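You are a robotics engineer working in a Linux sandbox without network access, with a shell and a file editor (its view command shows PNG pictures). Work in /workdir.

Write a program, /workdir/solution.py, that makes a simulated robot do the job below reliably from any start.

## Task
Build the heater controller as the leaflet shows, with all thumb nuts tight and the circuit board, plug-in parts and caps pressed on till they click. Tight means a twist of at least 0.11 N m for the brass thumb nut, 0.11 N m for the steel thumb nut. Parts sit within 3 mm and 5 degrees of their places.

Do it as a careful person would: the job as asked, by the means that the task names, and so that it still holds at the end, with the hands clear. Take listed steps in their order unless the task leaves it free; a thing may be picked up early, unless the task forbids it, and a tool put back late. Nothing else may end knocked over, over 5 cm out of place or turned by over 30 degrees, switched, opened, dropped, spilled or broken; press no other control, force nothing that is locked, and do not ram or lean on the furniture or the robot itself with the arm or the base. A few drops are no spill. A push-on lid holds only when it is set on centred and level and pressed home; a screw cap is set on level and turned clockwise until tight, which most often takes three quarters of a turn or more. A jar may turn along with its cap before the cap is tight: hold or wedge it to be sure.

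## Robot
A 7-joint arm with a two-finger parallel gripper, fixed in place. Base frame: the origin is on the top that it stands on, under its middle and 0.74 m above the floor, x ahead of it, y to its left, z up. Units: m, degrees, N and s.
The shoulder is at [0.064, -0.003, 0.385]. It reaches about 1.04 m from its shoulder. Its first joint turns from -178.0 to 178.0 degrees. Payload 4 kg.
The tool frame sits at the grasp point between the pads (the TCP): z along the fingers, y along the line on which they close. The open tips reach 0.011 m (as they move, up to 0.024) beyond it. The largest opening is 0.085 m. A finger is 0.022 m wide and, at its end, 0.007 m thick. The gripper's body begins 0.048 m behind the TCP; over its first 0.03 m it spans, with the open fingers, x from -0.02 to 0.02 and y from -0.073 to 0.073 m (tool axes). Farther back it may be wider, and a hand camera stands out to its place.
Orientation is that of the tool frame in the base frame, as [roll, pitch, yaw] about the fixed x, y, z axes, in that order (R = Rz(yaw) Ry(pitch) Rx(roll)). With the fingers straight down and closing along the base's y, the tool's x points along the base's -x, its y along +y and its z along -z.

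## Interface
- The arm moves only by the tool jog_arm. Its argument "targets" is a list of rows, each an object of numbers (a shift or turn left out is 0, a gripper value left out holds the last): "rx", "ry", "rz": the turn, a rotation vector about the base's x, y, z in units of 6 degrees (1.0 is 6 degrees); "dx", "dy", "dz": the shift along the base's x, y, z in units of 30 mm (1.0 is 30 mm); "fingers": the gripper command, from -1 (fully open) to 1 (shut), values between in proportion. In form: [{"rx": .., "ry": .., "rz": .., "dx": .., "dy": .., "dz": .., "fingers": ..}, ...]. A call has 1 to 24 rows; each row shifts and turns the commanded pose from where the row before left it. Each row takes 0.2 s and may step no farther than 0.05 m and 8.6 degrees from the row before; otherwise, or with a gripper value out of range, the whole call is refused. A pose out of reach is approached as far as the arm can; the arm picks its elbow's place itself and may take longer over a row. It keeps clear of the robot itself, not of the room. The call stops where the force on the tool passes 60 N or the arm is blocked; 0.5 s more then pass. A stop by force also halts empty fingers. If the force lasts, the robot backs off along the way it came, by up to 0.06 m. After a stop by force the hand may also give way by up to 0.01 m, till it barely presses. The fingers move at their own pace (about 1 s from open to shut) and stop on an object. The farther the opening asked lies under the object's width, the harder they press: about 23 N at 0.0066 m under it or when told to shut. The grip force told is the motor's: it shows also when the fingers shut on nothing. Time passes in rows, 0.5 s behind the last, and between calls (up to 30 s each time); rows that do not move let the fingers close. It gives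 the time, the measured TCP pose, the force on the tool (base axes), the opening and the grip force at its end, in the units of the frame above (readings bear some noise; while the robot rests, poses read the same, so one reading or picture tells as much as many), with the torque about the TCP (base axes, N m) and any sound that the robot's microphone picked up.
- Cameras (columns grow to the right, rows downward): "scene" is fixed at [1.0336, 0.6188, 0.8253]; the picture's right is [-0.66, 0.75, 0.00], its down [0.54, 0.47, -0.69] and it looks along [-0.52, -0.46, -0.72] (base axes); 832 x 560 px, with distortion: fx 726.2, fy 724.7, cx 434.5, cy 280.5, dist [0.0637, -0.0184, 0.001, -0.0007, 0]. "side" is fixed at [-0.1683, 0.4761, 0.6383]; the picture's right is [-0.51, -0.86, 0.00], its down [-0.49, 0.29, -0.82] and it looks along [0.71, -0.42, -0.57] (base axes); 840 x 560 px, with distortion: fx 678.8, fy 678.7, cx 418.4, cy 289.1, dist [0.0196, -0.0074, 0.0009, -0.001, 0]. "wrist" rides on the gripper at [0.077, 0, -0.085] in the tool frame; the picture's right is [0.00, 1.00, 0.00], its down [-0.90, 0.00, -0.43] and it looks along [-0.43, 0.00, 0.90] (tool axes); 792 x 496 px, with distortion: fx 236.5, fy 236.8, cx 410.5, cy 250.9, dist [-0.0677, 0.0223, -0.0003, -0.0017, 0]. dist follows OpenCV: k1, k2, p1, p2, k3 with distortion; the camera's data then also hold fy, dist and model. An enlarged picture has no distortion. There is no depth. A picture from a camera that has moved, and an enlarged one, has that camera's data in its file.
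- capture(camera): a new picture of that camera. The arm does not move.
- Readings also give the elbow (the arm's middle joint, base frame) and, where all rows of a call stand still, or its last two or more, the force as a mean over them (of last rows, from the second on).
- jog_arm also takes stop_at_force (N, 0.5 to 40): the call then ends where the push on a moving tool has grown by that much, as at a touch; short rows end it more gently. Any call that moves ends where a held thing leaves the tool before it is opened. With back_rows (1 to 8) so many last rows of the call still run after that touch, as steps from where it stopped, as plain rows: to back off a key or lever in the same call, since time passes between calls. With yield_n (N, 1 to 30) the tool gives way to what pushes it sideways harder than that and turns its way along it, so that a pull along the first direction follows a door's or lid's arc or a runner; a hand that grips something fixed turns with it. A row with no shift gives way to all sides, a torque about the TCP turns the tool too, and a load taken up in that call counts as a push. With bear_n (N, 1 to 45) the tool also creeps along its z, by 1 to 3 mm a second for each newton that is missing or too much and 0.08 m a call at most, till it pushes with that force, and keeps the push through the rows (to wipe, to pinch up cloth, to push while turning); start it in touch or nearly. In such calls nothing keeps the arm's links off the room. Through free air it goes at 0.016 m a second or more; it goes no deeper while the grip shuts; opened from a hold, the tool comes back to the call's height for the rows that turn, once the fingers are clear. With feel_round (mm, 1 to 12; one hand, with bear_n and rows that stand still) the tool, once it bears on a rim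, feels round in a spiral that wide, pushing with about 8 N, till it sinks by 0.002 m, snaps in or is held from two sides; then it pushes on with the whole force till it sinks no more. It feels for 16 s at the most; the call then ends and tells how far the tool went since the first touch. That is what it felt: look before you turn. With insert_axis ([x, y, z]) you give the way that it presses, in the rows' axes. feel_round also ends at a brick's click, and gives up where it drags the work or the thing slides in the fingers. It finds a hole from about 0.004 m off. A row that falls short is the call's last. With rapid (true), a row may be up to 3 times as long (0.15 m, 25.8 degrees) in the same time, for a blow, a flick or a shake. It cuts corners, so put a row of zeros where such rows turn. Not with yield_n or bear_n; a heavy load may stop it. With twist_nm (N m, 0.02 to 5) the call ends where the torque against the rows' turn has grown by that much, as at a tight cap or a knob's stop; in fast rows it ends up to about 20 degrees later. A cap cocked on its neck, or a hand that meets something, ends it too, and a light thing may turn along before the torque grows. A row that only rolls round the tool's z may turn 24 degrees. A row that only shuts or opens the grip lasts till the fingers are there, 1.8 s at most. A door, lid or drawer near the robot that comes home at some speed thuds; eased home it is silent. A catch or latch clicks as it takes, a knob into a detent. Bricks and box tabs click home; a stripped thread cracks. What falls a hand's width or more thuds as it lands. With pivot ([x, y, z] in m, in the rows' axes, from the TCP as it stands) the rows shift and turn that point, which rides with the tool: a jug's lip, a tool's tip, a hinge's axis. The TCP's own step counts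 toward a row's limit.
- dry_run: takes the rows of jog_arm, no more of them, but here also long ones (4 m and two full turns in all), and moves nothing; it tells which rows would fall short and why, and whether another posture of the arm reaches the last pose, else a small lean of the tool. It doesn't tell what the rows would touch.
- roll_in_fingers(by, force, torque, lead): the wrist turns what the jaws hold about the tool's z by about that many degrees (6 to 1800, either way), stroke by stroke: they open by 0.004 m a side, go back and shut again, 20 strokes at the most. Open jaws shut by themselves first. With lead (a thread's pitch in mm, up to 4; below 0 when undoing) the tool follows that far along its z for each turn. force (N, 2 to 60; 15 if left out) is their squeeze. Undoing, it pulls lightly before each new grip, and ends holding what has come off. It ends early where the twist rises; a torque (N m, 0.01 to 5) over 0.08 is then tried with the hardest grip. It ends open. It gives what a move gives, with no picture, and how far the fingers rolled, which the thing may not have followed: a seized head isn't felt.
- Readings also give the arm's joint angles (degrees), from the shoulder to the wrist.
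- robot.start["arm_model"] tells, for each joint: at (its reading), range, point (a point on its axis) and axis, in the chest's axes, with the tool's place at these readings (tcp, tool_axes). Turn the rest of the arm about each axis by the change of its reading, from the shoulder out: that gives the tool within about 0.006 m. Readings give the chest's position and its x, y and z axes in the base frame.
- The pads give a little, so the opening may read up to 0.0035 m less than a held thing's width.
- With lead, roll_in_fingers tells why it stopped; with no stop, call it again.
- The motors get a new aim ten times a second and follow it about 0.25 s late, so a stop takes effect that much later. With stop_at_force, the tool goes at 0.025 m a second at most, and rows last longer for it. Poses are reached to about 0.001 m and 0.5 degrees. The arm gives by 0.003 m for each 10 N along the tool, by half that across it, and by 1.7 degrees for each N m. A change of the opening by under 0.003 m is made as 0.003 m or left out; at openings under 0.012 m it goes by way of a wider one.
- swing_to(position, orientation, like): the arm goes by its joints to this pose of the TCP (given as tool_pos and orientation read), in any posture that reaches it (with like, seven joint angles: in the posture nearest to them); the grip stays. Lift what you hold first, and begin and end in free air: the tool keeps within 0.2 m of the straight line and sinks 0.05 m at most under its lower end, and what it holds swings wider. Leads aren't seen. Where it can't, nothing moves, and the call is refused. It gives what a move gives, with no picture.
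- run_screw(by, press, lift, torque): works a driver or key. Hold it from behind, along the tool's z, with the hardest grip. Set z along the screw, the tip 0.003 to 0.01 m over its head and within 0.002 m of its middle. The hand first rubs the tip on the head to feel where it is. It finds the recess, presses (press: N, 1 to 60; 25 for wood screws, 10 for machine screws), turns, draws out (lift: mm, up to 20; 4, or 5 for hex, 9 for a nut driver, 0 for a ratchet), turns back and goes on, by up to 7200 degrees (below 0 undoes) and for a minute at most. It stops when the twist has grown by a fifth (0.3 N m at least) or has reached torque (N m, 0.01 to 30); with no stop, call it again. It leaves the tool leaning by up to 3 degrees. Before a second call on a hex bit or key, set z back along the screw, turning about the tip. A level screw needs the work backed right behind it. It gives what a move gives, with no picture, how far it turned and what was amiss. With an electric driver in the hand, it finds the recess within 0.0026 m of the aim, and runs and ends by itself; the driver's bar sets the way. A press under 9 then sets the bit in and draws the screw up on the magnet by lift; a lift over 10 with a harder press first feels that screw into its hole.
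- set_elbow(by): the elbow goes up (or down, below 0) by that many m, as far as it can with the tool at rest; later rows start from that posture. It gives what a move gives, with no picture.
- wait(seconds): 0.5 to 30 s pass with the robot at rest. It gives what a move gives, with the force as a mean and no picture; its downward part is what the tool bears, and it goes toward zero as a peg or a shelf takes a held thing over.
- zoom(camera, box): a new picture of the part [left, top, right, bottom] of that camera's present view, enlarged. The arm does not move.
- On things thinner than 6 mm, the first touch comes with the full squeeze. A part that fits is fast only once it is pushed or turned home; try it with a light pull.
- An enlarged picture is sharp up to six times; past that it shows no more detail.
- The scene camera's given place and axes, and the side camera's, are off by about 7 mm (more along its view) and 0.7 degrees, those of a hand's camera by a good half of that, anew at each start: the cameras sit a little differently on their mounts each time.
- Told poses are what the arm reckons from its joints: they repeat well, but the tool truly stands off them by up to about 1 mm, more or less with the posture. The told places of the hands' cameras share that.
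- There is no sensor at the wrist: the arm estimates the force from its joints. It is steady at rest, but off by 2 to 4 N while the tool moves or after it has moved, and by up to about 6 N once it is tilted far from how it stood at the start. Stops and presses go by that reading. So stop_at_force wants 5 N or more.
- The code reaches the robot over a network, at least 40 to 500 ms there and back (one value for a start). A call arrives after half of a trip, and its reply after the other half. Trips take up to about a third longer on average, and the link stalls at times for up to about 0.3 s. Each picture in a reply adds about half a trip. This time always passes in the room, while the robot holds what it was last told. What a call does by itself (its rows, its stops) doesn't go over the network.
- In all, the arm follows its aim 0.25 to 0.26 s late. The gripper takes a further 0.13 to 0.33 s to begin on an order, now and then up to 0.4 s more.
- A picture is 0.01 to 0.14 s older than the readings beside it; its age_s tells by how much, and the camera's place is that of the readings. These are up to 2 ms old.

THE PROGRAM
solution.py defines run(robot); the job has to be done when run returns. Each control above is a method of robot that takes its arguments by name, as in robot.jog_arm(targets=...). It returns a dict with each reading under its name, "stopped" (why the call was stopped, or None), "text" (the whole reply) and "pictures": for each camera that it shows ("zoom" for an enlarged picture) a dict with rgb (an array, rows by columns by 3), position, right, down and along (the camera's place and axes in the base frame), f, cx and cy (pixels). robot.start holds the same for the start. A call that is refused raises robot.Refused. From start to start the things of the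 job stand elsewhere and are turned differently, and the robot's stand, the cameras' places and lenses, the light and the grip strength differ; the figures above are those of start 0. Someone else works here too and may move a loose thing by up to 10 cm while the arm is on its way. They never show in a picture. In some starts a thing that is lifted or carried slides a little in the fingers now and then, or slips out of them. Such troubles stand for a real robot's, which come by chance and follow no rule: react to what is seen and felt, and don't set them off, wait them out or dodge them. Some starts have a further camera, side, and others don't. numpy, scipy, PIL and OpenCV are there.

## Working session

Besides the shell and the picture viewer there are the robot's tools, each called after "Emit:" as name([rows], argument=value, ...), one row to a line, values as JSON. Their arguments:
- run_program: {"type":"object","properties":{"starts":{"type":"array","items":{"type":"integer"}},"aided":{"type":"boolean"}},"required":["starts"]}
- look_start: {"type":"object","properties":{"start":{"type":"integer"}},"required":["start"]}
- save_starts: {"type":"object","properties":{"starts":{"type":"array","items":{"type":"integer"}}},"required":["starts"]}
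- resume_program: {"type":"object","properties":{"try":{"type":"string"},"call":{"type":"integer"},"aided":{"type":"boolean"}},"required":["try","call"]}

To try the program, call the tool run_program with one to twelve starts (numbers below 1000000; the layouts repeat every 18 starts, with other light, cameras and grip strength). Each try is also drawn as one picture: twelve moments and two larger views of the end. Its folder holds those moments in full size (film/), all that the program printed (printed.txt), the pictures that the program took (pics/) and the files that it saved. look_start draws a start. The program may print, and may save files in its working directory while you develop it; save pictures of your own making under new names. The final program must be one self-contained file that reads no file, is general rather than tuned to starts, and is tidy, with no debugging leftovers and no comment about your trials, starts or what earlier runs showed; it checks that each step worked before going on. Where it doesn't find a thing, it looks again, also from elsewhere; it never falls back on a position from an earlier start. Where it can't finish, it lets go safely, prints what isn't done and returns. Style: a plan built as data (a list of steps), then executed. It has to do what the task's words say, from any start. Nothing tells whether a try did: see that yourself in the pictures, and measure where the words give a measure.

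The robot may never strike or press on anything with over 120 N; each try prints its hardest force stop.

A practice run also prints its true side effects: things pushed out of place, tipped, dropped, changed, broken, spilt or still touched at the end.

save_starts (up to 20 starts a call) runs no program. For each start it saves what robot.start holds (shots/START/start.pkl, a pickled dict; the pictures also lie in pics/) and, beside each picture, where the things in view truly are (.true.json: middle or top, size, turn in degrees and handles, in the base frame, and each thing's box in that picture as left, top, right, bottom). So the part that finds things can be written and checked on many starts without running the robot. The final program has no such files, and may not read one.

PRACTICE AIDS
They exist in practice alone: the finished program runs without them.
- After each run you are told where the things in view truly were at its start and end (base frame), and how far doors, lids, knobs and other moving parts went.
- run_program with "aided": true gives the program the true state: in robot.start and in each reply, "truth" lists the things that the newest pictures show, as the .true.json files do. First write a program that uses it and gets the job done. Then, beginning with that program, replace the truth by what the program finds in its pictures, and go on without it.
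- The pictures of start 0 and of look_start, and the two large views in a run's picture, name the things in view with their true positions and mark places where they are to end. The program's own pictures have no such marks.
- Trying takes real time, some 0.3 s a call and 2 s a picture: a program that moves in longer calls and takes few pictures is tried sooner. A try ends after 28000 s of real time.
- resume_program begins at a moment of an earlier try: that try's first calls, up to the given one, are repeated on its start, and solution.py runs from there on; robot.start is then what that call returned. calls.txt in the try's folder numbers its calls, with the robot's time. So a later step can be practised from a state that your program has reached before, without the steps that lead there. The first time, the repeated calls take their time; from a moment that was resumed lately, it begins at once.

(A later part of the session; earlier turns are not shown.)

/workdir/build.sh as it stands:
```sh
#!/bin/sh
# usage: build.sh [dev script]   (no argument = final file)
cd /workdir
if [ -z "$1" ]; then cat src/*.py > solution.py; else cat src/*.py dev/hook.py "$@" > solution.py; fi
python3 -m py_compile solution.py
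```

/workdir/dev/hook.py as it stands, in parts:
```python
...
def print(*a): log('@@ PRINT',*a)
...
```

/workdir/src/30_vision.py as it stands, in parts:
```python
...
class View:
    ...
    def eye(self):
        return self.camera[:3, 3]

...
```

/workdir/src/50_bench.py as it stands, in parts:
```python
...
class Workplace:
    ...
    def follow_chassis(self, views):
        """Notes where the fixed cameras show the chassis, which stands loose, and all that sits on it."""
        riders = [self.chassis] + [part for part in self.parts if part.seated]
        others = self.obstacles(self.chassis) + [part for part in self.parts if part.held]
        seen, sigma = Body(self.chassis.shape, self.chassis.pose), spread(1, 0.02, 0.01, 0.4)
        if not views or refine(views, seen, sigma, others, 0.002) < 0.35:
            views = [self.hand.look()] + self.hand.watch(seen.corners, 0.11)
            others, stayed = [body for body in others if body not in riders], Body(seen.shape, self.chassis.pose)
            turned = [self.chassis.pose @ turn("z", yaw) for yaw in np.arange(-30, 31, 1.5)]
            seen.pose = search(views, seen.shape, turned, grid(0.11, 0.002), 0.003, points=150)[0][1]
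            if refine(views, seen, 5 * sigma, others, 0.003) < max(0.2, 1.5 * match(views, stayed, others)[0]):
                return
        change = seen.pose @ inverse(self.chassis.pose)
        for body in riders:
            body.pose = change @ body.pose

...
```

```bash
cd /workdir; cat src/40_arm.py src/35_finder.py; cat dev/lg.sh dev/hook.py
```

```text
# ----------------------------------------------------------------------------------------- the arm

class Arm:
    """The arm's kinematics, from the model that the robot tells. Joint angles are in radians."""

    def __init__(self, start):
        model, chest = start["arm_model"], frame(start["chest position"], np.transpose(start["chest axes"]))
        self.rest, self.limits = np.radians(model["at"]), np.radians(model["range"])
        self.points, self.axes = apply(chest, model["point"]), unit(np.array(model["axis"]) @ chest[:3, :3].T)
        self.tool = chest @ frame(model["tcp"], Rotation.from_matrix(np.transpose(model["tool_axes"])).as_matrix())
        self.skews = np.cross(np.eye(3), self.axes[:, None])
        self.shoulder = np.r_[self.points[0, :2], self.points[1, 2]]
        self.links = np.linalg.norm(np.diff(np.vstack([self.points[1::2], self.tool[:3, 3]]), axis=0), axis=1)

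    def forward(self, angles):
        """The tool's pose, and each joint's point and axis."""
        change = (angles - self.rest)[:, None, None]
        turns = np.eye(3) + np.sin(change) * self.skews + (1 - np.cos(change)) * self.skews @ self.skews
        rotation, offset, points, axes = np.eye(3), np.zeros(3), np.zeros((7, 3)), np.zeros((7, 3))
        for k in range(7):
            points[k], axes[k] = rotation @ self.points[k] + offset, rotation @ self.axes[k]
            rotation = rotation @ turns[k]
            offset = points[k] - rotation @ self.points[k]
        return frame(offset, rotation) @ self.tool, points, axes

    def refine(self, pose, angles):
        """Joint angles near the given ones that reach the pose, or None."""
        for _ in range(12):
            tool, points, axes = self.forward(angles)
            miss = np.r_[pose[:3, 3] - tool[:3, 3], 0.3 * cv2.Rodrigues(pose[:3, :3] @ tool[:3, :3].T)[0].ravel()]
            if np.linalg.norm(miss) < 0.3 * MM:
                return angles
            jacobian = np.vstack([np.cross(axes, tool[:3, 3] - points).T, 0.3 * axes.T])
            angles = angles + jacobian.T @ np.linalg.solve(jacobian @ jacobian.T + 1e-5 * np.eye(6), miss)
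        return None

    def solutions(self, pose, swivel):
        """The postures that reach the pose with the elbow swivelled that many degrees from straight up."""
        upper, lower, hand = self.links
        to_wrist = pose[:3, 3] - hand * pose[:3, 2] - self.shoulder
        span = np.linalg.norm(to_wrist)
        bend = (span ** 2 - upper ** 2 - lower ** 2) / (2 * upper * lower)
        if abs(bend) > 1:
            return
        along = to_wrist / span
        up = Rotation.from_rotvec(along * np.radians(swivel)).apply(unit(UP - along[2] * along))
        share = (upper + lower * bend) / span
        to_elbow, across = share * along + np.sqrt(1 - share ** 2) * up, np.cross(up, along)
        upper_arm = np.column_stack([np.cross(across, to_elbow), across, to_elbow])
        forearm = upper_arm @ turn("y", np.degrees(np.arccos(bend)))[:3, :3]
        seed = np.r_[self.zyz(upper_arm) * (1, 1, -1), np.arccos(bend),
                     self.zyz(forearm.T @ pose[:3, :3] * (-1, -1, 1)) * (-1, 1, -1)]
        angles = self.refine(pose, seed)
        if angles is not None:
            flipped = angles * (1, 1, 1, 1, 1, -1, 1) + np.array([0, 0, 0, 0, 1, 0, 1]) * np.pi
            yield from (np.radians(wrapped(np.degrees(each))) for each in (angles, flipped))

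    @staticmethod
    def zyz(rotation):
        return np.array([np.arctan2(rotation[1, 2], rotation[0, 2]), np.arccos(np.clip(rotation[2, 2], -1, 1)),
                         np.arctan2(rotation[2, 1], -rotation[2, 0])])

    def strain(self, angles):
        """How awkward a posture is: near a joint's limit, stretched out or with a straight wrist."""
        room = np.degrees(np.minimum(angles - self.limits[:, 0], self.limits[:, 1] - angles))
        elbow, roll, wrist = np.degrees(np.abs(angles[3:6]))
        if room.min() < 3 or elbow < 16 or wrist < 6:
            return np.inf
        return np.sum(np.maximum(20 - room, 0)) + max(35 - elbow, 0) + 2 * max(20 - wrist, 0) + 0.1 * roll

    def posture(self, poses):
        """The easiest posture at the first pose from which the arm can go on through the others: (strain, angles)."""
        best = np.inf, None
        for swivel in (0, -20, 20, -40, 40):
            if best[0] < abs(swivel) / 2:
                break
            for first in self.solutions(poses[0], swivel):
                angles, worst = first, self.strain(first)
                for pose in poses[1:]:
                    angles = self.refine(pose, angles) if worst < np.inf else None
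                    worst = np.inf if angles is None else max(worst, self.strain(angles))
                if worst + abs(swivel) / 2 < best[0]:
                    best = worst + abs(swivel) / 2, first
        return best

    def forearm_balls(self, angles):
        points = self.forward(angles)[1]
        return np.column_stack([np.linspace(points[3], points[5], 6), np.full(6, 0.05)])


def moved(pose, balls):
    return np.column_stack([apply(pose, balls[:, :3]), balls[:, 3]])


def clearance(balls, bodies, enough=0.03):
    """The least gap between the balls and the bodies, counted up to enough."""
    centre = balls[:, :3].mean(0)
    extent = np.max(np.linalg.norm(balls[:, :3] - centre, axis=1) + balls[:, 3])
    for body in bodies:
        rotation, origin = body.pose[:3, :3], body.pose[:3, 3]
        if max(np.abs((centre - origin) @ rotation - body.shape.middle) - body.shape.half) > extent + enough:
            continue
        local = (balls[:, :3] - origin) @ rotation
        near = np.all(np.abs(local - body.shape.middle) < body.shape.half + balls[:, 3:] + enough, axis=1)
        if near.any():
            enough = min(enough, np.min(body.shape.distance(local[near]) - balls[near, 3]))
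    return enough


class Trouble(Exception):
    """A step went wrong in a way that another attempt may mend."""


class NoWay(Trouble):
    """The arm can't get there, or the robot has refused to."""


class Hand:
    """The robot's controls in metres and poses, with its latest readings.

    tool is where the hand is measured to be, aim is where it was last sent, and outlooks are the fixed cameras' poses.
    """

    def __init__(self, robot):
        self.robot, self.mount, self.lenses = robot, MOUNT, robot.start["pictures"]
        self.outlooks = {name: View(lens).camera for name, lens in self.lenses.items() if name != "wrist"}
        self.reply, self.tool, self.aim, self.heard = None, None, None, ""
        self._read(robot.start)

    def _read(self, reply, aim=None):
        rotation = Rotation.from_euler("xyz", reply["orientation"], degrees=True)
        self.reply, self.tool = reply, frame(reply["tool_pos"], rotation.as_matrix())
        followed = aim is not None and not reply["stopped"] and apart(aim, self.tool)[0] < 0.02
        self.aim = aim if followed else self.tool
        self.heard += f"{reply.get('heard') or ''} "

    @property
    def angles(self):
        return np.radians(self.reply["joint angles"])

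    @property
    def width(self):
        return float(np.clip(self.reply["width"], 0, OPEN))

    @property
    def clicked(self):
        return "snap" in self.heard or "click" in self.heard

    def do(self, control, aim=None, **arguments):
        """Calls a control and tells why it stopped, if it did."""
        try:
            self._read(getattr(self.robot, control)(**arguments), aim)
        except self.robot.Refused as refusal:
            raise NoWay(f"{control} was refused: {refusal}") from refusal
        return self.reply["stopped"]

    def move(self, goal, stride=0.025, **options):
        """Goes straight to the goal, in rows no longer than stride."""
        distance, angle = apart(goal, self.aim)
        count = min(int(max(distance / stride, angle / 6)) + 1, 24)
        step = difference(goal, self.aim) / count * np.repeat([1 / 0.03, np.degrees(1) / 6], 3)
        row = dict(zip(("dx", "dy", "dz", "rx", "ry", "rz"), step.tolist()))
        return self.do("jog_arm", goal, targets=[row] * count, **options)

    def rise(self, height, stride=0.025, **options):
        return self.move(shift(z=height) @ self.aim, stride, **options)

    def swing(self, goal, angles):
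        orientation = Rotation.from_matrix(goal[:3, :3]).as_euler("xyz", degrees=True)
        return self.do("swing_to", goal, position=goal[:3, 3].tolist(), orientation=orientation.tolist(),
                       like=np.degrees(angles).tolist())

    def grip(self, opening):
        self.do("jog_arm", self.aim, targets=[{"fingers": float(np.clip(1 - 2 * opening / OPEN, -1, 1))}])

    def feel(self, force, radius):
        """Bears down on a rim and feels round for the hole."""
        return self.do("jog_arm", targets=[{}] * 4, bear_n=force, feel_round=radius, insert_axis=[0, 0, -1])

    def zoom(self, name, camera, points, margin):
        """A picture of the named camera, enlarged to show these points with a margin round them."""
        lens, local = self.lenses[name], apply(inverse(camera), points)
        local[:, 2] = np.maximum(local[:, 2], 0.02)
        local[:, :2] = np.clip(local[:, :2], -2 * local[:, 2:], 2 * local[:, 2:])
        size = np.array(lens["rgb"].shape[1::-1])
        matrix = np.array([[lens["f"], 0, lens["cx"]], [0, lens["f"], lens["cy"]], [0, 0, 1]])
        pixels = cv2.projectPoints(local, np.zeros(3), np.zeros(3), matrix, lens.get("dist"))[0][:, 0]
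        border = margin * lens["f"] / local[:, 2:]
        low, high = np.maximum((pixels - border).min(0), 0), np.minimum((pixels + border).max(0), size)
        half = size / 2 * np.clip(np.max((high - low) / size), 1 / 6, 0.9)
        middle = np.clip((low + high) / 2, half, size - half)
        box = np.round(np.r_[middle - half, middle + half]).astype(int).tolist()
        return self.robot.zoom(camera=name, box=box)["pictures"]["zoom"]

    def look(self, points=None, margin=0.01):
        """A view of the hand camera: of these points, or all that it shows."""
        if points is None:
            return View(self.robot.capture(camera="wrist")["pictures"]["wrist"]).on_hand(self.mount, self.width)
        view = View(self.zoom("wrist", self.tool @ self.mount, points, margin)).on_hand(self.mount, self.width)
        self.tool = view.tool
        return view

    def watch(self, points, margin=0.01):
        """A view of these points from each fixed camera."""
        return [View(self.zoom(name, camera, points, margin)).placed(camera, self.tool, self.width)
                for name, camera in self.outlooks.items()]


# -------------------------------------------------------------------------------- finding the parts

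def in_colour(rgb, name):
    colour = COLOURS[name]
    hue, saturation, value = np.moveaxis(cv2.cvtColor(np.float32(rgb), cv2.COLOR_RGB2HSV), -1, 0)
    hue = (hue + 30) % 360 - 30
    return np.all([(low <= each) & (each <= high) for each, low, high in
                   zip((hue, saturation, value), colour[::2], colour[1::2])], axis=0)


def white_balance(views, chassis):
    """The gains that give the mat its usual colour."""
    points = apply(chassis, lattice(np.arange(-340, 350, 10), np.arange(75, 190, 10), [MAT_TOP]) * MM)
    pixels = [view.project(points) for view in views]
    colours = [view.sample(view.rgb, each[None])[0][view.inside(each)] for view, each in zip(views, pixels)]
    return MAT_COLOUR / np.median(np.vstack(colours), axis=0)


class TopView:
    """Pictures laid flat on the bench, to pick out the spots where a part may lie."""
    CELL, HEIGHT, CORNER = 1.5 * MM, (MAT_TOP + 10) * MM, np.array([-0.45, -0.33])

    def __init__(self, views, chassis, gains):
        self.views, self.chassis = views, chassis
        xs, ys = np.meshgrid(*(np.arange(low, high * MM + 0.005, self.CELL) for low, high in zip(self.CORNER, TABLE_HIGH)))
        self.points = apply(chassis, np.dstack([xs, ys, np.full_like(xs, self.HEIGHT)]))
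        self.images, self.free = [], []
        for view in views:
            pixels = view.project(self.points)
            blurred = cv2.GaussianBlur(view.rgb, (0, 0), max(0.5, 0.4 * self.CELL * view.f / view.eye[2]))
            self.images.append(np.float32(view.sample(blurred, pixels) * gains))
            self.free.append(np.uint8(view.inside(pixels)))
            self._cover(view, self.free[-1], view.hand)

    def _cover(self, view, free, body):
        eye = apply(inverse(self.chassis), view.eye)
        for corners in apply(inverse(self.chassis) @ body.placed(view), body.shape.corners).reshape(-1, 8, 3):
            if corners[:, 2].min() < eye[2]:
                flat = eye + (corners - eye) * (eye[2] - self.HEIGHT) / np.maximum(eye[2] - corners[:, 2:], 0.02)
                hull = cv2.convexHull(np.int32(np.round((flat[:, :2] - self.CORNER) / self.CELL)))
                cv2.fillConvexPoly(free, hull, 0)
                cv2.polylines(free, [hull], True, 0, 2)

    def cover(self, body):
        """Leaves out what this body hides."""
        for view, free in zip(self.views, self.free):
            self._cover(view, free, body)

    def spots(self, kind, count):
        """The likeliest places of a part of this kind."""
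        radius = round(kind.patch * MM / self.CELL)
        disc = np.float32(cv2.getStructuringElement(cv2.MORPH_ELLIPSE, (2 * radius + 1,) * 2))
        total, seen = 0.0, 0.5
        for image, free in zip(self.images, self.free):
            mask = in_colour(image, kind.colour)
            if kind.colour == "gold":
                mask &= in_colour(image, "brass") | (image.max(2) > 1.2)
            response = cv2.filter2D(np.float32(mask & free), -1, disc / disc.sum())
            if kind.colour == "steel":
                response = np.minimum(2 * response, 1) * self.roundness(image, free, radius + 2)
            total, seen = total + response * free, seen + free
        response, spots = cv2.GaussianBlur(np.float32(total / seen), (0, 0), radius / 3), []
        while len(spots) < count and response.max() > 0.06:
            row, column = np.unravel_index(response.argmax(), response.shape)
            spots.append(self.points[row, column])
            cv2.circle(response, (int(column), int(row)), 2 * radius + 2, 0, -1)
        return spots

    @staticmethod
    def roundness(image, free, radius):
        """How much the edges round each cell run all ways, as they do round a small thing."""
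        grey = np.log(image.mean(2) + 0.05)
        dx, dy = cv2.Sobel(grey, -1, 1, 0), cv2.Sobel(grey, -1, 0, 1)
        weight = cv2.erode(free, np.ones((3, 3))) / (dx * dx + dy * dy + 0.1)
        xx, yy, xy = (cv2.blur(each * weight, (2 * radius + 1,) * 2) for each in (dx * dx, dy * dy, dx * dy))
        return 2 * (xx + yy - np.hypot(xx - yy, 2 * xy))


def distinct(rotations, symmetry, degrees):
    """The rotations without those that give a part of this symmetry nearly the same look as an earlier one."""
    kept, limit = [], np.cos(np.radians(degrees))
    for rotation in rotations:
        if kept:
            x, _, z = np.einsum("nij,ij->jn", np.array(kept)[:, :3, :3], rotation[:3, :3])
            if np.any((z > limit) & ((symmetry == 0) | ((np.abs(x) if symmetry == 2 else x) > limit))):
                continue
        kept.append(rotation)
    return kept


def standing_at(kind, rotation, spot, level, eye):
    """The part's pose in this rotation on that level, with its middle in line with the eye and the spot."""
    height = level + kind.shape.middle @ rotation[2, :3] - kind.shape.lowest(rotation[2, :3])
    return shift(*eye + (spot - eye) * (eye[2] - height) / (eye[2] - spot[2])) @ rotation @ shift(*-kind.shape.middle)


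def colour_share(views, body, colour, gains, others=()):
    """How much of what shows of the body's first solid has this colour."""
    solid, coloured, shown = body.shape.solids[0], 0.0, 1e-6
    inner = solid[:3] + lattice(*[np.linspace(-0.6, 0.6, 5)] * 3) * solid[3:6]
    for view in views:
        points = apply(body.placed(view), inner)
        pixels = view.project(points)
        clear = view.inside(pixels) & view.unhidden(points, [(other, 0) for other in (*others, view.hand)])
        area = cv2.contourArea(cv2.convexHull(np.float32(pixels)))
        coloured += area * np.sum(clear & in_colour(view.sample(view.rgb, pixels[None]) * gains, colour)[0])
        shown += area * clear.sum()
    return coloured / shown


def best_fit(views, kind, poses, reach, others, tries, held=False):
    """Shifts each pose by up to reach onto the edges and fits the likeliest ones: (score, pose)."""
    slack = max(reach / 6, 0.1 * kind.shape.radius if kind.shape.radius < 0.03 else 0.003)
    found = search(views, kind.shape, poses, grid(reach, slack * 0.7), slack, others, held, points=70)[:tries]
    results = [(0.0, poses[0])]
    for _, pose in found:
        body = Body(kind.shape, pose, held)
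        results.append((refine(views, body, spread(3, 3, 8, 8), others, 2 * slack), body.pose))
    return max(results, key=lambda result: result[0])


def refine(views, body, sigma, others, miss):
    """Fits a body that may be off by miss."""
    first = np.clip(miss * max(view.scale(body.placed(view)[:3, 3]) for view in views), 4, 24)
    return fit(views, body, sigma, others, np.round(np.geomspace(first, 3, 7)).astype(int))


def recognise(views, kind, spot, levels, others, thorough=True):
    """Finds how a part of this kind lies near the spot, on one of these levels: (score, pose)."""
    eye = min((view.eye for view in views), key=lambda eye: np.linalg.norm(eye[:2] - spot[:2]))
    step, reach = np.clip(0.17 / kind.shape.radius, 3, 15), 0.006 + 0.3 * kind.shape.radius
    rests = distinct([turn("z", yaw) @ turn(*rest) for rest in kind.rests for yaw in np.arange(0, 360, step)],
                     kind.symmetry, step / 2)
    poses = [standing_at(kind, rotation, spot, level, eye) for level in levels for rotation in rests]
    score, pose = best_fit(views, kind, poses, reach, others, 5)
    if thorough and score < 0.75 and len(kind.rests) > 1:
        anyhow = [frame(rotation=each) for each in Rotation.random(2500, 0).as_matrix()]
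        poses = [standing_at(kind, rotation, apply(pose, kind.shape.middle), min(levels), eye)
                 for rotation in distinct(anyhow, kind.symmetry, 20 if kind.symmetry else 14)]
        score, pose = max((score, pose), best_fit(views, kind, poses, 0.006, others, 10), key=lambda result: result[0])
    return score, pose


def find_panels(views, kind, chassis, others):
    """Scans the mat for panels of this kind's length that stand in their feet: (score, pose), the best first."""
    stood, found, results = kind.shape.joined(feet_shape(kind.shape)), [], []
    for x, y, yaw in itertools.product(np.arange(-300, 301, 60), np.arange(-160, 161, 54), (0, 90)):
        pose = chassis @ shift(x * MM, y * MM, MAT_TOP * MM) @ turn("z", yaw)
        near = sorted(views, key=lambda view: np.linalg.norm(view.eye - pose[:3, 3]))[:3]
        found += search(near, stood, [pose], grid(0.03, 0.0025) @ chassis[:3, :3].T, 0.003, points=90)
    for _, pose in sorted(found, key=lambda result: -result[0])[:14]:
        along = lattice(np.arange(-70, 70, 2), (-2, -1, 0, 1, 2), [0]) * MM @ pose[:3, :3].T
        leaning = [pose @ turn("x", angle) for angle in (-2, 0, 2)]
        body = Body(stood, search(views, stood, leaning, along, 0.001, others)[0][1])
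        if all(apart(body.pose, other)[0] > 0.01 for _, other in results):
            results.append((refine(views, body, spread(3, 0.5, 2, 2), others, 0.001), body.pose))
    return sorted(results, key=lambda result: -result[0])
#!/bin/bash
# lg.sh RUN FROM TO : compact log between two call numbers
awk -v a=$2 -v b=$3 '/^#[0-9]/{n=substr($1,2)+0} n>=a&&n<=b' $1/log.txt | grep -v -E "zoom|best_access|^     [a-z]" | sed -E "s/ t=[0-9]+\/[0-9]+//; s/jog_arm //; s/'n': //; s/'d': //; s/\[0, 0, 0\], //; s/stop_at_force/saf/; s/'//g; s/ g=[0-9.-]+//; s/ +$//" | cut -c1-${4:-170}

# ======== DEV HOOKS
import warnings; warnings.simplefilter('ignore')
import sys, builtins, pickle, time as _time, traceback
_LOG=open('log.txt','w'); _T0=_time.time(); VIEWS=[]
def log(*a): builtins.print(*a,file=_LOG,flush=True)
def fmt(p): return f"[{p[0,3]*1e3:.2f} {p[1,3]*1e3:.2f} {p[2,3]*1e3:.2f} | {' '.join('%.2f'%x for x in Rotation.from_matrix(p[:3,:3]).as_euler('xyz',degrees=True))}]"
def fd(e): return f"[{' '.join('%.2f'%x for x in e[:3]*1e3)} | {' '.join('%.2f'%x for x in np.degrees(e[3:]))}]"
NC=[0]; WP=[None]
STATE=None
class Spy:
    def __init__(s,r):
        s._r=r; s.start=r.start; s.Refused=r.Refused
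        if STATE:
            s.start=dict(STATE['start'],**{k:v for k,v in r.start.items() if k!='pictures'}); NC[0]=STATE['call']
            for q in s.start['pictures'].values(): q['rgb']=np.zeros(q['rgb'],np.uint8)
    def __getattr__(s,n):
        def f(**k):
            try: r=getattr(s._r,n)(**k)
            except s._r.Refused as e:
                NC[0]+=1; log(f'#{NC[0]} {n} REFUSED {e} {k}'); raise
            NC[0]+=1
            if n in('zoom','capture'):
                p=dict(list(r['pictures'].values())[0]); p.update(tool=WP[0].hand.tool,width=WP[0].hand.width,mount=WP[0].hand.mount if WP[0] else None,outlook=WP[0].hand.outlooks.get(k['camera']))
                log(f'#{NC[0]} {n} {k["camera"]}')
                if SAVE:
                    q=dict(p); q['rgb']=None; pickle.dump(q,open(f'v{NC[0]:04d}.pkl','wb'))
                return r
            a={x:y for x,y in k.items() if x not in('targets','position','orientation','like')}
            if 'targets' in k:
                t=k['targets']; a['n']=len(t); a['d']=[round(sum(x.get(c,0) for x in t)*30,2) for c in('dx','dy','dz')]
                if 'fingers' in t[-1]: a['w']=round((1-t[-1]['fingers'])*42.5,1)
            if 'like' in k: a['err']=round(float(np.abs(np.array(k['like'])-r['joint angles']).max()),1)
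            T=frame(r['tool_pos'],Rotation.from_euler('xyz',r['orientation'],degrees=True).as_matrix())
            if WP[0] is not None and WP[0].bench.pose is not None: T=inverse(WP[0].bench.pose)@T
            std=('clock','tool_pos','orientation','ft_force','mean force','moment','width','gripper_force','joint angles','elbow','stopped','text','pictures','truth','chest position','chest axes',"joints allow a turn about the tool's z of")
            ex={x:y for x,y in r.items() if x not in std and not x.startswith('stopped')}
            log(f"#{NC[0]} t={r['clock']:.0f}/{_time.time()-_T0:.0f} {n} {a} -> [{' '.join('%.1f'%x for x in T[:3,3]*1e3)}] F={r['ft_force']} w={r['width']*1e3:.1f} g={r['gripper_force']} {(r['stopped'] or '').replace('the force on the tool changed by as much as was asked','TOUCH').split('; the commanded')[0]} {ex or ''}"+(f" M={r['moment']}" if n=='roll_in_fingers' or 'twist_nm' in k else ''))
            if TEXT: log('   '+r['text'].replace('\n',' ; '))
            return r
        return f
SAVE=True; TEXT=False
_refine=refine
def refine(views,body,sigma,others,miss):
    p0=body.pose; r=_refine(views,body,sigma,others,miss)
    if sys._getframe(1).f_code.co_name not in('best_fit','find_panels','see_held','<listcomp>','check'):
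        log(f'   fit[{sys._getframe(1).f_code.co_name}] {getattr(body,"name","body")} {r:.2f} moved {fd(difference(body.pose,p0))} at {fmt(body.pose if body.held else inverse(WP[0].bench.pose)@body.pose)}')
    return r
def traced(cls,name,show=None):
    f=getattr(cls,name)
    def g(self,*a,**k):
        t=_time.time(); who=next((x.name for x in a if isinstance(x,Part)),'')
        try: r=f(self,*a,**k)
        except Exception as e: log(f'== {name} {who} RAISED {type(e).__name__} {e}'); raise
        log(f'== {name} {who} {_time.time()-t:.0f}s',show(self,r,*a) if show else ''); return r
    setattr(cls,name,g)
def pp(p): return 'None' if p.pose is None else fmt(p.pose if p.held else inverse(WP[0].bench.pose)@p.pose)
traced(Workplace,'inspect',lambda s,r,p:f'{r} {pp(p)} lean {lean(p.pose):.0f}')
traced(Workplace,'survey',lambda s,r:''.join(f'\n     {p.name} {pp(p)}' for p in s.parts))
traced(Planner,'best_grasp',lambda s,r,*a:f'cost {r[0]:.1f}'+(f' tilt {r[1].tilt:.0f} w {r[1].width*1e3:.1f} open {r[2].opening*1e3:.1f} gcost {r[1].cost:.1f} {fmt(r[1].pose)}' if r[1] else ''))
def save_state(w,tag):
    pickle.dump(dict(chassis=w.chassis.pose,bench=w.bench.pose,mount=w.hand.mount,outlooks=w.hand.outlooks,gains=w.gains,feet=[(f.shape.solids,f.shape.edges,f.pose) for f in w.fixtures[5:]],parts=[(p.pose,p.held,p.seated,p.score) for p in w.parts],start={k:(v if k!='pictures' else {n:dict(q,rgb=q['rgb'].shape) for n,q in v.items()}) for k,v in w.hand.robot.start.items()}),open(f's{NC[0]:04d}.pkl','wb'))
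    log('#### STATE',NC[0],tag)
def load_state(w,d):
    w.anchor(d.get('bench',d['chassis'])); w.chassis.pose=d['chassis']; w.hand.mount=d['mount']; w.hand.outlooks=d['outlooks']; w.gains=d['gains']
    for so,ed,p in d['feet']: sh=Shape(3); sh.solids,sh.edges=so,ed; w.fixtures.append(Body(sh,p))
    for p,q in zip(w.parts,d['parts']): p.pose,p.held,p.seated,p.score=q


def tr_step():
    f=Fitter.fit_part
    def g(self,part,step):
        save_state(self.place,'begin '+part.name); t=_time.time()
        r=f(self,part,step); log('@@ DONE' if r else '@@ FAILED',part.name,pp(part),f'{_time.time()-t:.0f}s'); return r
    Fitter.fit_part=g
    rc=Fitter.recover
    def rr(self,part,*a):
        log('@@ TROUBLE',part.name,sys.exc_info()[1]); return rc(self,part,*a)
    Fitter.recover=rr
tr_step()
_sc=sight_chassis
def sight_chassis(views,ch,reach):
    r=_sc(views,ch,reach)
    if reach>0.03: log(f'== fixed camera {r[0]:.2f}',fd(difference(r[1],ch.pose)))
    return r
traced(Fitter,'set_down'); traced(Fitter,'take'); traced(Fitter,'align',lambda s,r,p,st,rc,a:'seat '+fmt(inverse(WP[0].bench.pose)@a.place)+' tool_z_at_seat %.1f'%((inverse(WP[0].bench.pose)@a.place@s.grasp.pose)[2,3]*1e3)); traced(Fitter,'check',lambda s,r,p,*a:f'{r} {p.score:.2f} '+fmt(inverse(WP[0].chassis.pose)@p.pose)); traced(Fitter,'see_held',lambda s,r,p,*a:f'{p.score:.2f} '+fmt(p.pose))
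def print(*a): log('@@ PRINT',*a)
_Workplace=Workplace
def Workplace(robot,names):
    w=_Workplace(Spy(robot),names); WP[0]=w
    if STATE:
        load_state(w,STATE); w.find_chassis=w.calibrate=w.survey=lambda:None
    return w
_run=run
def run(robot):
    try: _run(robot)
    except Exception: log('@@ CRASH',traceback.format_exc()); builtins.print('CRASH')
    builtins.print('seated',sum(p.seated for p in WP[0].parts),'troubles',sum('@@ TROUBLE' in l for l in open('log.txt')))
```

```bash
cd /workdir; dev/lg.sh runs/016_start0 880 965 170
```

```text
#880 swing_to {err: 0.3} -> [89.0 58.9 130.6] F=[-0.4, 0.6, -0.5] w=16.8
#881 {2, [0.0, 0.0, -20.0]} -> [89.0 58.8 110.4] F=[0.6, 1.0, 0.4] w=16.8
   fit[follow_chassis] body 0.67 moved [-0.08 0.07 -0.01 | -0.00 0.00 0.00] at [0.20 0.03 -0.13 | 0.03 0.01 0.12]
   fit[sighted] body 0.65 moved [-0.32 -0.50 0.05 | 0.00 -0.00 -0.03] at [-0.12 -0.47 -0.08 | 0.03 0.00 0.08]
== see_held steel nut 2s 0.50 [0.00 0.12 28.20 | 179.87 -0.29 180.00]
#886 {3, [-1.18, -0.02, -20.28]} -> [87.5 59.0 90.9] F=[1.7, 1.5, 0.5] w=16.8
   fit[sighted] body 0.72 moved [-0.29 -0.50 0.01 | 0.00 -0.00 -0.05] at [-0.10 -0.47 -0.12 | 0.03 0.00 0.07]
== see_held steel nut 2s 0.50 [-0.09 0.09 28.28 | 179.89 -0.09 180.00]
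== align steel nut 11s seat [87.76 58.90 52.22 | -0.03 0.01 -149.93] tool_z_at_seat 80.1
#891 {saf: 7, 4, [0.0, 0.0, -13.19]} -> [88.8 59.4 86.4] F=[-0.1, 0.5, 0.0] w=16.8 stopped in row 4: TOUCH
#892 {saf: 9, 2, [-0.95, -0.28, 7.1]} -> [85.7 58.7 93.0] F=[0.0, 1.8, -0.9] w=16.8
   fit[follow_chassis] body 0.73 moved [-1.16 1.18 -0.01 | -0.00 0.00 0.98] at [-0.96 1.21 -0.13 | 0.03 0.01 1.10]
   fit[sighted] body 0.43 moved [1.36 -0.22 -0.08 | 0.00 0.00 -0.08] at [0.40 0.99 -0.21 | 0.03 0.01 1.02]
== see_held steel nut 2s 0.50 [-0.09 0.13 28.26 | 179.94 0.79 180.00]
#897 {2, [-1.58, 2.93, -4.83]} -> [86.1 61.5 89.7] F=[1.7, 0.2, 1.3] w=16.8
   fit[sighted] body 0.50 moved [-1.25 0.03 0.08 | -0.00 -0.00 -0.04] at [-2.21 1.24 -0.04 | 0.03 0.00 1.06]
== see_held steel nut 2s 0.50 [-0.09 0.14 28.19 | -179.97 1.18 180.00]
#902 {2, [-4.08, 0.97, -0.47]} -> [84.9 61.5 90.7] F=[7.7, -1.3, 1.7] w=16.8
   fit[sighted] body 0.48 moved [1.38 0.02 -0.09 | -0.00 0.00 -0.11] at [0.41 1.23 -0.23 | 0.03 0.01 0.99]
== see_held steel nut 2s 0.50 [-0.02 0.18 28.18 | -179.92 0.74 180.00]
#907 {1, [0.34, 0.55, -1.32]} -> [82.1 63.0 91.2] F=[0.8, -1.1, 7.1] w=16.8
   fit[sighted] body 0.50 moved [-1.29 0.04 0.07 | -0.00 -0.00 -0.08] at [-2.25 1.25 -0.06 | 0.03 0.00 1.02]
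== see_held steel nut 2s 0.50 [-0.05 0.18 28.17 | -179.86 0.98 180.00]
#912 {1, [-0.19, -0.82, -2.06]} -> [81.7 63.1 90.9] F=[0.4, 0.3, 9.0] w=16.8
   fit[sighted] body 0.48 moved [1.35 0.11 -0.12 | -0.00 0.00 -0.15] at [0.39 1.32 -0.25 | 0.03 0.01 0.95]
== see_held steel nut 2s 0.50 [0.04 0.16 28.01 | -179.77 0.63 -180.00]
== align steel nut 37s seat [85.22 62.57 50.92 | -0.03 0.01 -149.05] tool_z_at_seat 77.8
#917 {saf: 7, 4, [0.0, 0.0, -14.81]} -> [81.2 63.1 86.8] F=[0.5, 0.6, -0.7] w=16.8 stopped in row 3: TOUCH
#918 {bear_n: 12, feel_round: 2, insert_axis: [0, 0, -1], 4, [0, 0, 0]} -> [81.8 63.4 85.9] F=[-2.0, -3.1, 9.8] w=16.5  {the tool went since the first touch: [-0.0003, 0.
#919 {saf: 9, 2, [3.13, -0.82, 5.3]} -> [82.8 63.9 86.4] F=[-1.6, -1.1, 2.0] w=16.5
   fit[follow_chassis] body 0.52 moved [-0.64 0.12 -0.00 | 0.00 -0.00 0.39] at [-1.60 1.33 -0.13 | 0.03 0.00 1.49]
== align steel nut RAISED Trouble the chassis has been moved
@@ PRINT Trouble: the chassis has been moved.
@@ TROUBLE steel nut the chassis has been moved
#923 {saf: 9, 6, [0.0, 0.0, 26.86]} -> [84.5 64.2 113.4] F=[0.8, 0.3, -2.8] w=16.5
#924 {2, [0.0, 0.0, 20.0]} -> [84.5 64.3 133.1] F=[1.6, -0.9, -1.1] w=16.5
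#925 swing_to {err: 1.8} -> [-17.5 150.7 83.7] F=[1.6, 0.6, -1.4] w=16.5
#926 swing_to {err: 2.9} -> [-95.8 154.6 62.0] F=[2.8, 1.1, -1.9] w=16.5
== see_held steel nut 1s 0.79 [-0.97 0.14 25.32 | -179.74 -10.53 180.00]
#928 {3, [5.52, 2.17, -35.29]} -> [-89.7 157.2 26.8] F=[1.3, 0.3, -1.1] w=16.5
#929 {saf: 6, 5, [0.0, 0.0, -8.7]} -> [-90.3 156.9 19.2] F=[1.0, 0.5, 3.0] w=16.5
#930 {1, w: 30.0} -> [-90.3 157.3 18.5] F=[-0.5, 1.6, 2.6] w=30.0
#931 {4, [7.72, 2.84, 44.24]} -> [-82.5 160.0 62.7] F=[1.2, 0.8, -1.3] w=30.0
== set_down steel nut 9s
#932 {1, w: 85.0} -> [-82.6 159.8 62.3] F=[1.2, 0.8, -1.6] w=85.1
#933 swing_to {err: 0.2} -> [-84.0 160.1 81.1] F=[0.9, -0.4, -1.3] w=85.1
#935 swing_to {err: 1.4} -> [-105.3 162.4 80.5] F=[1.6, 1.0, -0.5] w=85.1
   fit[inspect] steel nut 0.82 moved [1.51 1.91 -0.57 | 0.79 -0.89 6.54] at [-93.95 156.73 -6.10 | -0.27 1.13 -151.75]
== inspect steel nut 5s True [-93.95 156.73 -6.10 | -0.27 1.13 -151.75] lean 1
== best_grasp steel nut 4s cost 30.2 tilt 0 w 18.0 open 30.0 gcost 18.8 [-0.00 -0.00 32.71 | 180.00 0.00 180.00]
#937 {1, w: 30.0} -> [-105.4 162.4 80.4] F=[1.7, 1.1, -0.7] w=29.7
#938 swing_to {err: 4.0} -> [-95.6 156.3 71.5] F=[1.4, 0.3, -1.8] w=29.7
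   fit[take] body 0.75 moved [-0.06 -0.01 0.02 | 0.07 0.10 -0.14] at [-94.01 156.72 -6.08 | -0.39 1.07 -151.89]
#940 {3, [0.39, 0.24, -22.98]} -> [-94.9 155.4 48.2] F=[-1.3, 0.4, 1.9] w=29.7
#941 {saf: 12, 5, [0.31, 0.33, -22.0]} -> [-94.9 155.9 26.3] F=[1.0, 0.7, 0.3] w=29.7
#942 {1, w: 0.0} -> [-94.4 156.3 26.7] F=[1.4, 0.7, -1.0] w=16.8
== take steel nut 5s
#943 {saf: 9, 19, [0.0, 0.0, 91.21]} -> [-94.5 156.6 117.9] F=[0.6, 1.6, -0.8] w=16.8
== see_held steel nut 1s 0.72 [-1.02 0.12 32.69 | 179.82 1.86 -180.00]
#945 swing_to {err: 0.7} -> [80.5 63.9 129.7] F=[1.8, 2.2, -1.0] w=16.8
#946 {2, [0.0, 0.0, -20.0]} -> [80.5 64.4 110.6] F=[1.9, 0.4, -0.8] w=16.8
   fit[follow_chassis] body 0.31 moved [-0.08 0.81 0.00 | 0.00 -0.00 0.68] at [-1.68 2.15 -0.13 | 0.03 0.00 2.17]
#950 capture wrist
   fit[follow_chassis] body 0.19 moved [-0.35 0.66 -0.02 | 0.01 0.01 0.36] at [2.05 5.99 -0.15 | 0.04 0.01 -2.65]
== align steel nut RAISED Trouble the chassis has been moved
@@ PRINT Trouble: the chassis has been moved.
@@ TROUBLE steel nut the chassis has been moved
#953 {saf: 9, 5, [0.0, 0.0, 25.0]} -> [80.3 64.5 135.9] F=[0.6, 1.4, -2.5] w=16.8
#954 swing_to {err: 0.9} -> [80.2 64.4 130.3] F=[1.2, 1.4, -0.8] w=16.8
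#955 {2, [0.0, 0.0, -20.0]} -> [80.6 64.6 110.9] F=[-0.4, 0.9, 0.4] w=16.8
   fit[follow_chassis] body 0.32 moved [-0.03 0.82 0.00 | 0.00 -0.00 0.65] at [-1.63 2.15 -0.13 | 0.03 0.00 2.13]
#959 capture wrist
   fit[follow_chassis] body 0.18 moved [-0.90 0.03 0.01 | 0.00 0.01 0.41] at [1.50 5.37 -0.12 | 0.03 0.01 -2.60]
== align steel nut RAISED Trouble the chassis has been moved
@@ PRINT Trouble: the chassis has been moved.
@@ TROUBLE steel nut the chassis has been moved
#962 {saf: 9, 5, [0.0, 0.0, 25.0]} -> [79.9 64.8 136.0] F=[0.3, 0.9, -1.4] w=16.8
#963 swing_to {err: 1.0} -> [80.1 64.5 130.3] F=[1.7, 1.4, 0.8] w=16.8
#964 {2, [0.0, 0.0, -20.0]} -> [80.4 64.6 110.6] F=[0.6, 1.1, -0.5] w=16.8
```

```bash
cd /workdir; sed -n 1,95p src/10_geometry.py; python3 - <<'E'
import pickle,glob,numpy as np
for f in sorted(glob.glob('runs/016_start0/s*.pkl')):
    d=pickle.load(open(f,'rb')); R=d['chassis'][:3,:3]; print(f[-9:], np.abs(R@R.T-np.eye(3)).max())
E
```

```text
"""Builds the heater controller that the leaflet shows.

Things are found by fitting their known edges to pictures of the hand camera. Grasps are chosen by a
small planner that checks reach and clearance. Lengths are in metres unless they are marked with MM.
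"""
import itertools
from contextlib import suppress
from dataclasses import dataclass, replace
from functools import cache, cached_property

import cv2
import numpy as np
from scipy.optimize import least_squares
from scipy.spatial.transform import Rotation

MM = 1e-3
UP = np.array([0.0, 0.0, 1.0])
IDENTITY = np.eye(4)


# ------------------------------------------------------------------------------------------ frames

def frame(position=(0, 0, 0), rotation=None):
    pose = IDENTITY.copy()
    pose[:3, 3] = position
    if rotation is not None:
        pose[:3, :3] = rotation
    return pose


def shift(x=0.0, y=0.0, z=0.0):
    return frame((x, y, z))


def turn(axis, degrees):
    """A turn about the frame's x, y or z."""
    i, j = {"x": (1, 2), "y": (2, 0), "z": (0, 1)}[axis]
    c, s = np.cos(np.radians(degrees)), np.sin(np.radians(degrees))
    pose = IDENTITY.copy()
    pose[i, i], pose[i, j], pose[j, i], pose[j, j] = c, -s, s, c
    return pose


def inverse(pose):
    return frame(-pose[:3, :3].T @ pose[:3, 3], pose[:3, :3].T)


def apply(pose, points):
    return np.asarray(points) @ pose[:3, :3].T + pose[:3, 3]


def unit(vectors):
    return vectors / np.maximum(np.linalg.norm(vectors, axis=-1, keepdims=True), 1e-12)


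def lattice(*axes):
    return np.array(list(itertools.product(*axes)), float)


def nudged(pose, step):
    """The pose shifted by step[:3] and turned about its own origin by step[3:], in the outer axes."""
    return frame(pose[:3, 3] + step[:3], cv2.Rodrigues(np.array(step[3:], float))[0] @ pose[:3, :3])


def difference(pose, other):
    """The step that nudges other to pose."""
    spin = Rotation.from_matrix(pose[:3, :3] @ other[:3, :3].T).as_rotvec()
    return np.r_[pose[:3, 3] - other[:3, 3], spin]


def apart(pose, other):
    """Distance and angle (degrees) between two poses."""
    step = difference(pose, other)
    return np.linalg.norm(step[:3]), np.degrees(np.linalg.norm(step[3:]))


def heading(pose):
    return np.degrees(np.arctan2(pose[1, 0], pose[0, 0]))


def lean(pose):
    return np.degrees(np.arccos(np.clip(pose[2, 2], -1, 1)))


def wrapped(degrees):
    return (degrees + 180.0) % 360.0 - 180.0


def hand_down(yaw, tilt=0.0):
    """Fingers down with the camera on the side of yaw; a positive tilt raises the camera's side."""
    return turn("z", yaw) @ turn("y", -tilt) @ turn("x", 180)


# ------------------------------------------------------------------------------------------ shapes

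s0042.pkl 2.220446049250313e-16
s0099.pkl 2.1094237467877974e-15
s0134.pkl 1.9206858326015208e-14
s0194.pkl 1.7219559111936178e-13
s0245.pkl 1.550204409284106e-12
s0292.pkl 1.3951506616649567e-11
s0371.pkl 1.2556167217070424e-10
s0428.pkl 1.1300486102427953e-09
s0557.pkl 1.0170359221461922e-08
s0655.pkl 9.153206825818216e-08
s0692.pkl 8.237946861333612e-07
s0738.pkl 7.4138341000784536e-06
s0784.pkl 6.67203172015629e-05
s0831.pkl 0.0006003011821136273
s0865.pkl 0.005389346894211444
```

```bash
cd /workdir; cat src/60_grasps.py; cat dev/resume.py
```

```text
# --------------------------------------------------------------------------------- choosing a grasp

APPROACH = 0.045


@dataclass(eq=False)
class Grasp:
    """Where the tool is in a part's frame while it holds the part."""
    pose: np.ndarray
    width: float
    cost: float = 0.0

    @property
    def tilt(self):
        """The angle between the fingers and the part's axis."""
        return 180 - lean(self.pose)


@dataclass(eq=False)
class Access:
    """How the hand gets at a part in a grasp."""
    cost: float
    place: np.ndarray = None        # the part's pose
    angles: np.ndarray = None       # the joints before the hand goes in
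    opening: float = OPEN


def grasp_at(pinch, tilt, tip=(0, 0, 0), cost=0.0):
    """The grasp with the fingers at this tilt and their tips at this point of the pinch."""
    return Grasp(pinch.pose @ shift(*tip) @ hand_down(0, tilt) @ shift(z=-tip_reach(pinch.width)), pinch.width, cost)


@cache
def variants(pinch, tilt):
    """The grasps of a pinch at one tilt, deeper and shallower and to either side, the firmest first."""
    facing, (length, _, height) = hand_down(0, tilt)[:3, :3], np.ceil(pinch.patch.max(0) / MM / 2) * 2 + 6
    tips = lattice(np.arange(-length, length + 1, 2), [0], np.arange(-height, height + 1, 1.5)) * MM
    x, _, z = np.moveaxis((pinch.patch - tips[:, None]) @ facing, 2, 0)
    covered = ((np.abs(x) < 0.0105) & (z < -0.5 * MM) & (z > -0.03)).sum(1)
    costs = 30 * (1 - covered / covered.max()) + 0.7 * np.abs(tips @ facing[:, 0]) / MM
    useful = (covered > 0.25 * covered.max()) & (z.max(1) > -0.006)
    return [grasp_at(pinch, tilt, tips[k], costs[k]) for k in np.argsort(costs) if useful[k]]


class Planner:
    """Chooses grasps, and places to set parts down, that the arm can reach without touching anything."""

    def __init__(self, place):
        self.place, self.arm, self.reached = place, place.arm, {}

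    @staticmethod
    def slant(tool):
        return 60 * abs(tool[2, 1]) + 0.008 * (180 - lean(tool)) ** 2

    def reach(self, tool):
        """What it costs the arm to go in to this pose and then up from it, and the posture to do it in."""
        key = np.round(tool * 300).astype(int).tobytes()
        if key not in self.reached:
            way = [tool @ shift(z=-APPROACH), tool, shift(z=0.05) @ tool, shift(z=0.09) @ tool]
            strain, angles = self.arm.posture(way) if tool[2, 2] < -0.45 else (np.inf, None)
            if angles is not None and clearance(self.arm.forearm_balls(angles), self.place.fixtures) < 0.015:
                strain = np.inf
            self.reached[key] = 0.4 * strain + self.slant(tool), angles
        return self.reached[key]

    @staticmethod
    def grazes(grasp, pose, obstacles):
        """A quick test of whether the finger tips would touch something."""
        tips = lattice((-0.01, 0.01), (-grasp.width / 2 - 0.004, grasp.width / 2 + 0.004), [tip_reach(grasp.width) - MM], [MM])
        return clearance(moved(pose @ grasp.pose, tips), obstacles, MM) < 0.7 * MM

    def room(self, grasp, pose, obstacles):
        """What it costs to fit the hand in at a part in this pose, and how wide to open the fingers there."""
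        tool = pose @ grasp.pose
        shut = moved(tool, hand_balls(grasp.width))
        least = clearance(shut, obstacles, 0.004)
        for margin, penalty in ((0.012, 0), (0.007, 3), (0.004, 8)) if least > 0.7 * MM else ():
            opening = np.clip(grasp.width + margin, 0.0125, OPEN)
            balls = hand_balls(opening)
            swept = [moved(tool @ shift(z=-back), balls) for back in (0, 0.015, 0.03, APPROACH)]
            gap = clearance(np.vstack(swept + [shut + (0, 0, up, 0) for up in (0.02, 0.045)]), obstacles, least)
            if gap > min(0.9 * least, 1.5 * MM):
                return penalty + 3 * (4 - gap / MM), opening
        return np.inf, OPEN

    def best_grasp(self, part, pose, allowed, targets):
        """The best grasp of the part at this pose that also suits one of the poses that targets gives for it.

        allowed gives a cost for a grasp. Gives (cost, grasp, access at the pose).
        """
        best, ways, here = (np.inf, None, None), [], self.place.obstacles(part)
        for pinch, tilt in itertools.product(part.kind.pinches, range(-180, 180, 5)):
            plain = grasp_at(pinch, tilt)
            if (pose @ plain.pose)[2, 2] < -0.45:
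                ways.append((allowed(plain) + self.slant(pose @ plain.pose), plain, pinch, tilt))
        for least, plain, pinch, tilt in sorted(ways, key=lambda way: way[0]):
            strain = self.reach(pose @ plain.pose)[0] if least < best[0] else np.inf
            for grasp in variants(pinch, tilt) if strain < np.inf else ():
                cost = allowed(grasp) + grasp.cost + strain
                ends = targets(grasp) if cost < best[0] and not self.grazes(grasp, pose, here) else []
                if not ends or cost + ends[0][0] + self.slant(ends[0][1] @ grasp.pose) >= best[0]:
                    continue
                tight, opening = self.room(grasp, pose, here)
                if cost + tight < best[0]:
                    cost += tight + self.best_access(part, grasp, ends, best[0] - cost - tight, plain).cost
                    if cost < best[0] and self.reach(pose @ grasp.pose)[0] < np.inf:
                        best = cost, grasp, Access(cost, pose, self.reach(pose @ grasp.pose)[1], opening)
        return best

    def best_access(self, part, grasp, targets, limit=np.inf, like=None):
        """The best of these poses, each with a cost, at which to set down a part that is held in this grasp."""
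        best = Access(np.inf)
        for extra, pose in targets:
            strain, angles = self.reach(pose @ (like or grasp).pose) if extra < min(limit, best.cost) else (np.inf, None)
            if extra + strain < min(limit, best.cost):
                tight, opening = self.room(grasp, pose, self.place.obstacles(part))
                best = min(best, Access(extra + strain + tight, pose, angles, opening), key=lambda access: access.cost)
        return best

    def free_spot(self, part):
        """A place on the mat that is clear all round and in easy reach."""
        place = self.place
        spots = apply(place.bench.pose, lattice(np.arange(-320, 321, 15), np.arange(-100, 156, 15), [MAT_TOP + 7]) * MM)
        gaps = np.min([body.shape.distance(apply(inverse(body.pose), spots))
                       for body in place.obstacles(part, place.bench)], axis=0) - part.shape.radius
        tall = np.min([body.shape.distance(apply(inverse(body.pose), spots + 0.04 * UP))
                       for body in place.obstacles(part, place.bench) if body.shape.half[2] > 0.02], axis=0)
        span = np.linalg.norm(spots[:, :2] - self.arm.shoulder[:2], axis=1)
        merit = np.minimum(gaps, 0.035) + 0.3 * np.minimum(tall, 0.11) - 0.5 * np.maximum(np.abs(span - 0.5) - 0.13, 0)
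        return spots[merit.argmax()] - 7 * MM * UP

    def rest_at(self, part, grasp, spot, up, yaws):
        """Poses in which to let go of the part at the spot, with this direction of it up, each with a cost."""
        x = np.eye(3)[0] if up[2] else UP
        rest, lowest = frame(rotation=np.array([x, np.cross(up, x), up])), part.shape.lowest(up)
        fingers = moved(rest @ grasp.pose, hand_balls(grasp.width))
        drop = max(0.0, 1.5 * MM + lowest - np.min(fingers[:, 2] - fingers[:, 3]))
        if drop > (0.2 if part.kind.symmetry and up[2] else 5) * MM:
            return []
        rest = shift(*-apply(rest, part.shape.middle)[:2], drop - lowest) @ rest
        return [(extra + 3 * drop / MM, shift(*spot) @ turn("z", yaw) @ rest) for extra, yaw in yaws]

    def upright_at(self, part, grasp, spot):
        yaws = self.place.outward(spot) - heading(grasp.pose)
        return self.rest_at(part, grasp, spot, UP, zip(0.5 * np.arange(len(yaws)), yaws))

    def lying_at(self, part, grasp, spot, yaws):
        up = -grasp.pose[:3, 2] * (1, 1, 0)
        if np.linalg.norm(up) < 0.5 or len(part.kind.rests) == 1:
            return []
        up = unit(up * (np.abs(up) == np.abs(up).max()) if part.kind.symmetry else up)
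        return self.rest_at(part, grasp, spot, up, yaws)

    def open_sides(self, part, spot):
        """Directions from which the hand can come slanting at the spot, each with a cost."""
        sides = []
        for yaw in range(0, 360, 30):
            tool = shift(*spot + 0.012 * UP) @ hand_down(yaw + 180, 45) @ shift(z=-0.022)
            if clearance(moved(tool, hand_balls(0.03)), self.place.obstacles(part, self.place.bench)) > 0.01:
                sides.append((self.reach(tool)[0], yaw))
        return sorted(side for side in sides if side[0] < np.inf)

    def aims(self, part, step, seats):
        """What may be done with the part, the most useful first: seat it, stand it up somewhere, lay it in the open.

        Each aim is a cost for a way to hold the part and a function that gives poses to let go of it in.
        """
        yield (lambda grasp: 0.3 * grasp.tilt if step.suits(grasp) else np.inf,
               lambda grasp: [(0.0, seat) for seat in seats])
        if part.kind.patch:
            spot = self.free_spot(part)
            yield lambda grasp: 0.1 * grasp.tilt, lambda grasp: self.upright_at(part, grasp, spot)
            sides = self.open_sides(part, spot)
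            yield lambda grasp: 0.0, lambda grasp: self.lying_at(part, grasp, spot, sides)
import sys,pickle,base64,os,re
d,c,script=sys.argv[1],int(sys.argv[2]),sys.argv[3]
st=pickle.load(open(f'{d}/s{c:04d}.pkl','rb')); st['start']={k:v for k,v in st['start'].items() if k not in('text','truth')}; st['call']=c
open('/tmp/state.py','w').write(f"import base64\nSTATE=pickle.loads(base64.b64decode({base64.b64encode(pickle.dumps(st))!r}))\n")
os.system(f'./build.sh /tmp/state.py {script}')
```

```bash
cd /workdir; sed -i 's/change = seen.pose @ inverse(self.chassis.pose)/change = seen.pose @ np.linalg.inv(self.chassis.pose)/' src/50_bench.py; grep -n "linalg.inv" src/*; ./build.sh dev/x_none.py
```

```text
src/50_bench.py:160:        change = seen.pose @ np.linalg.inv(self.chassis.pose)
```

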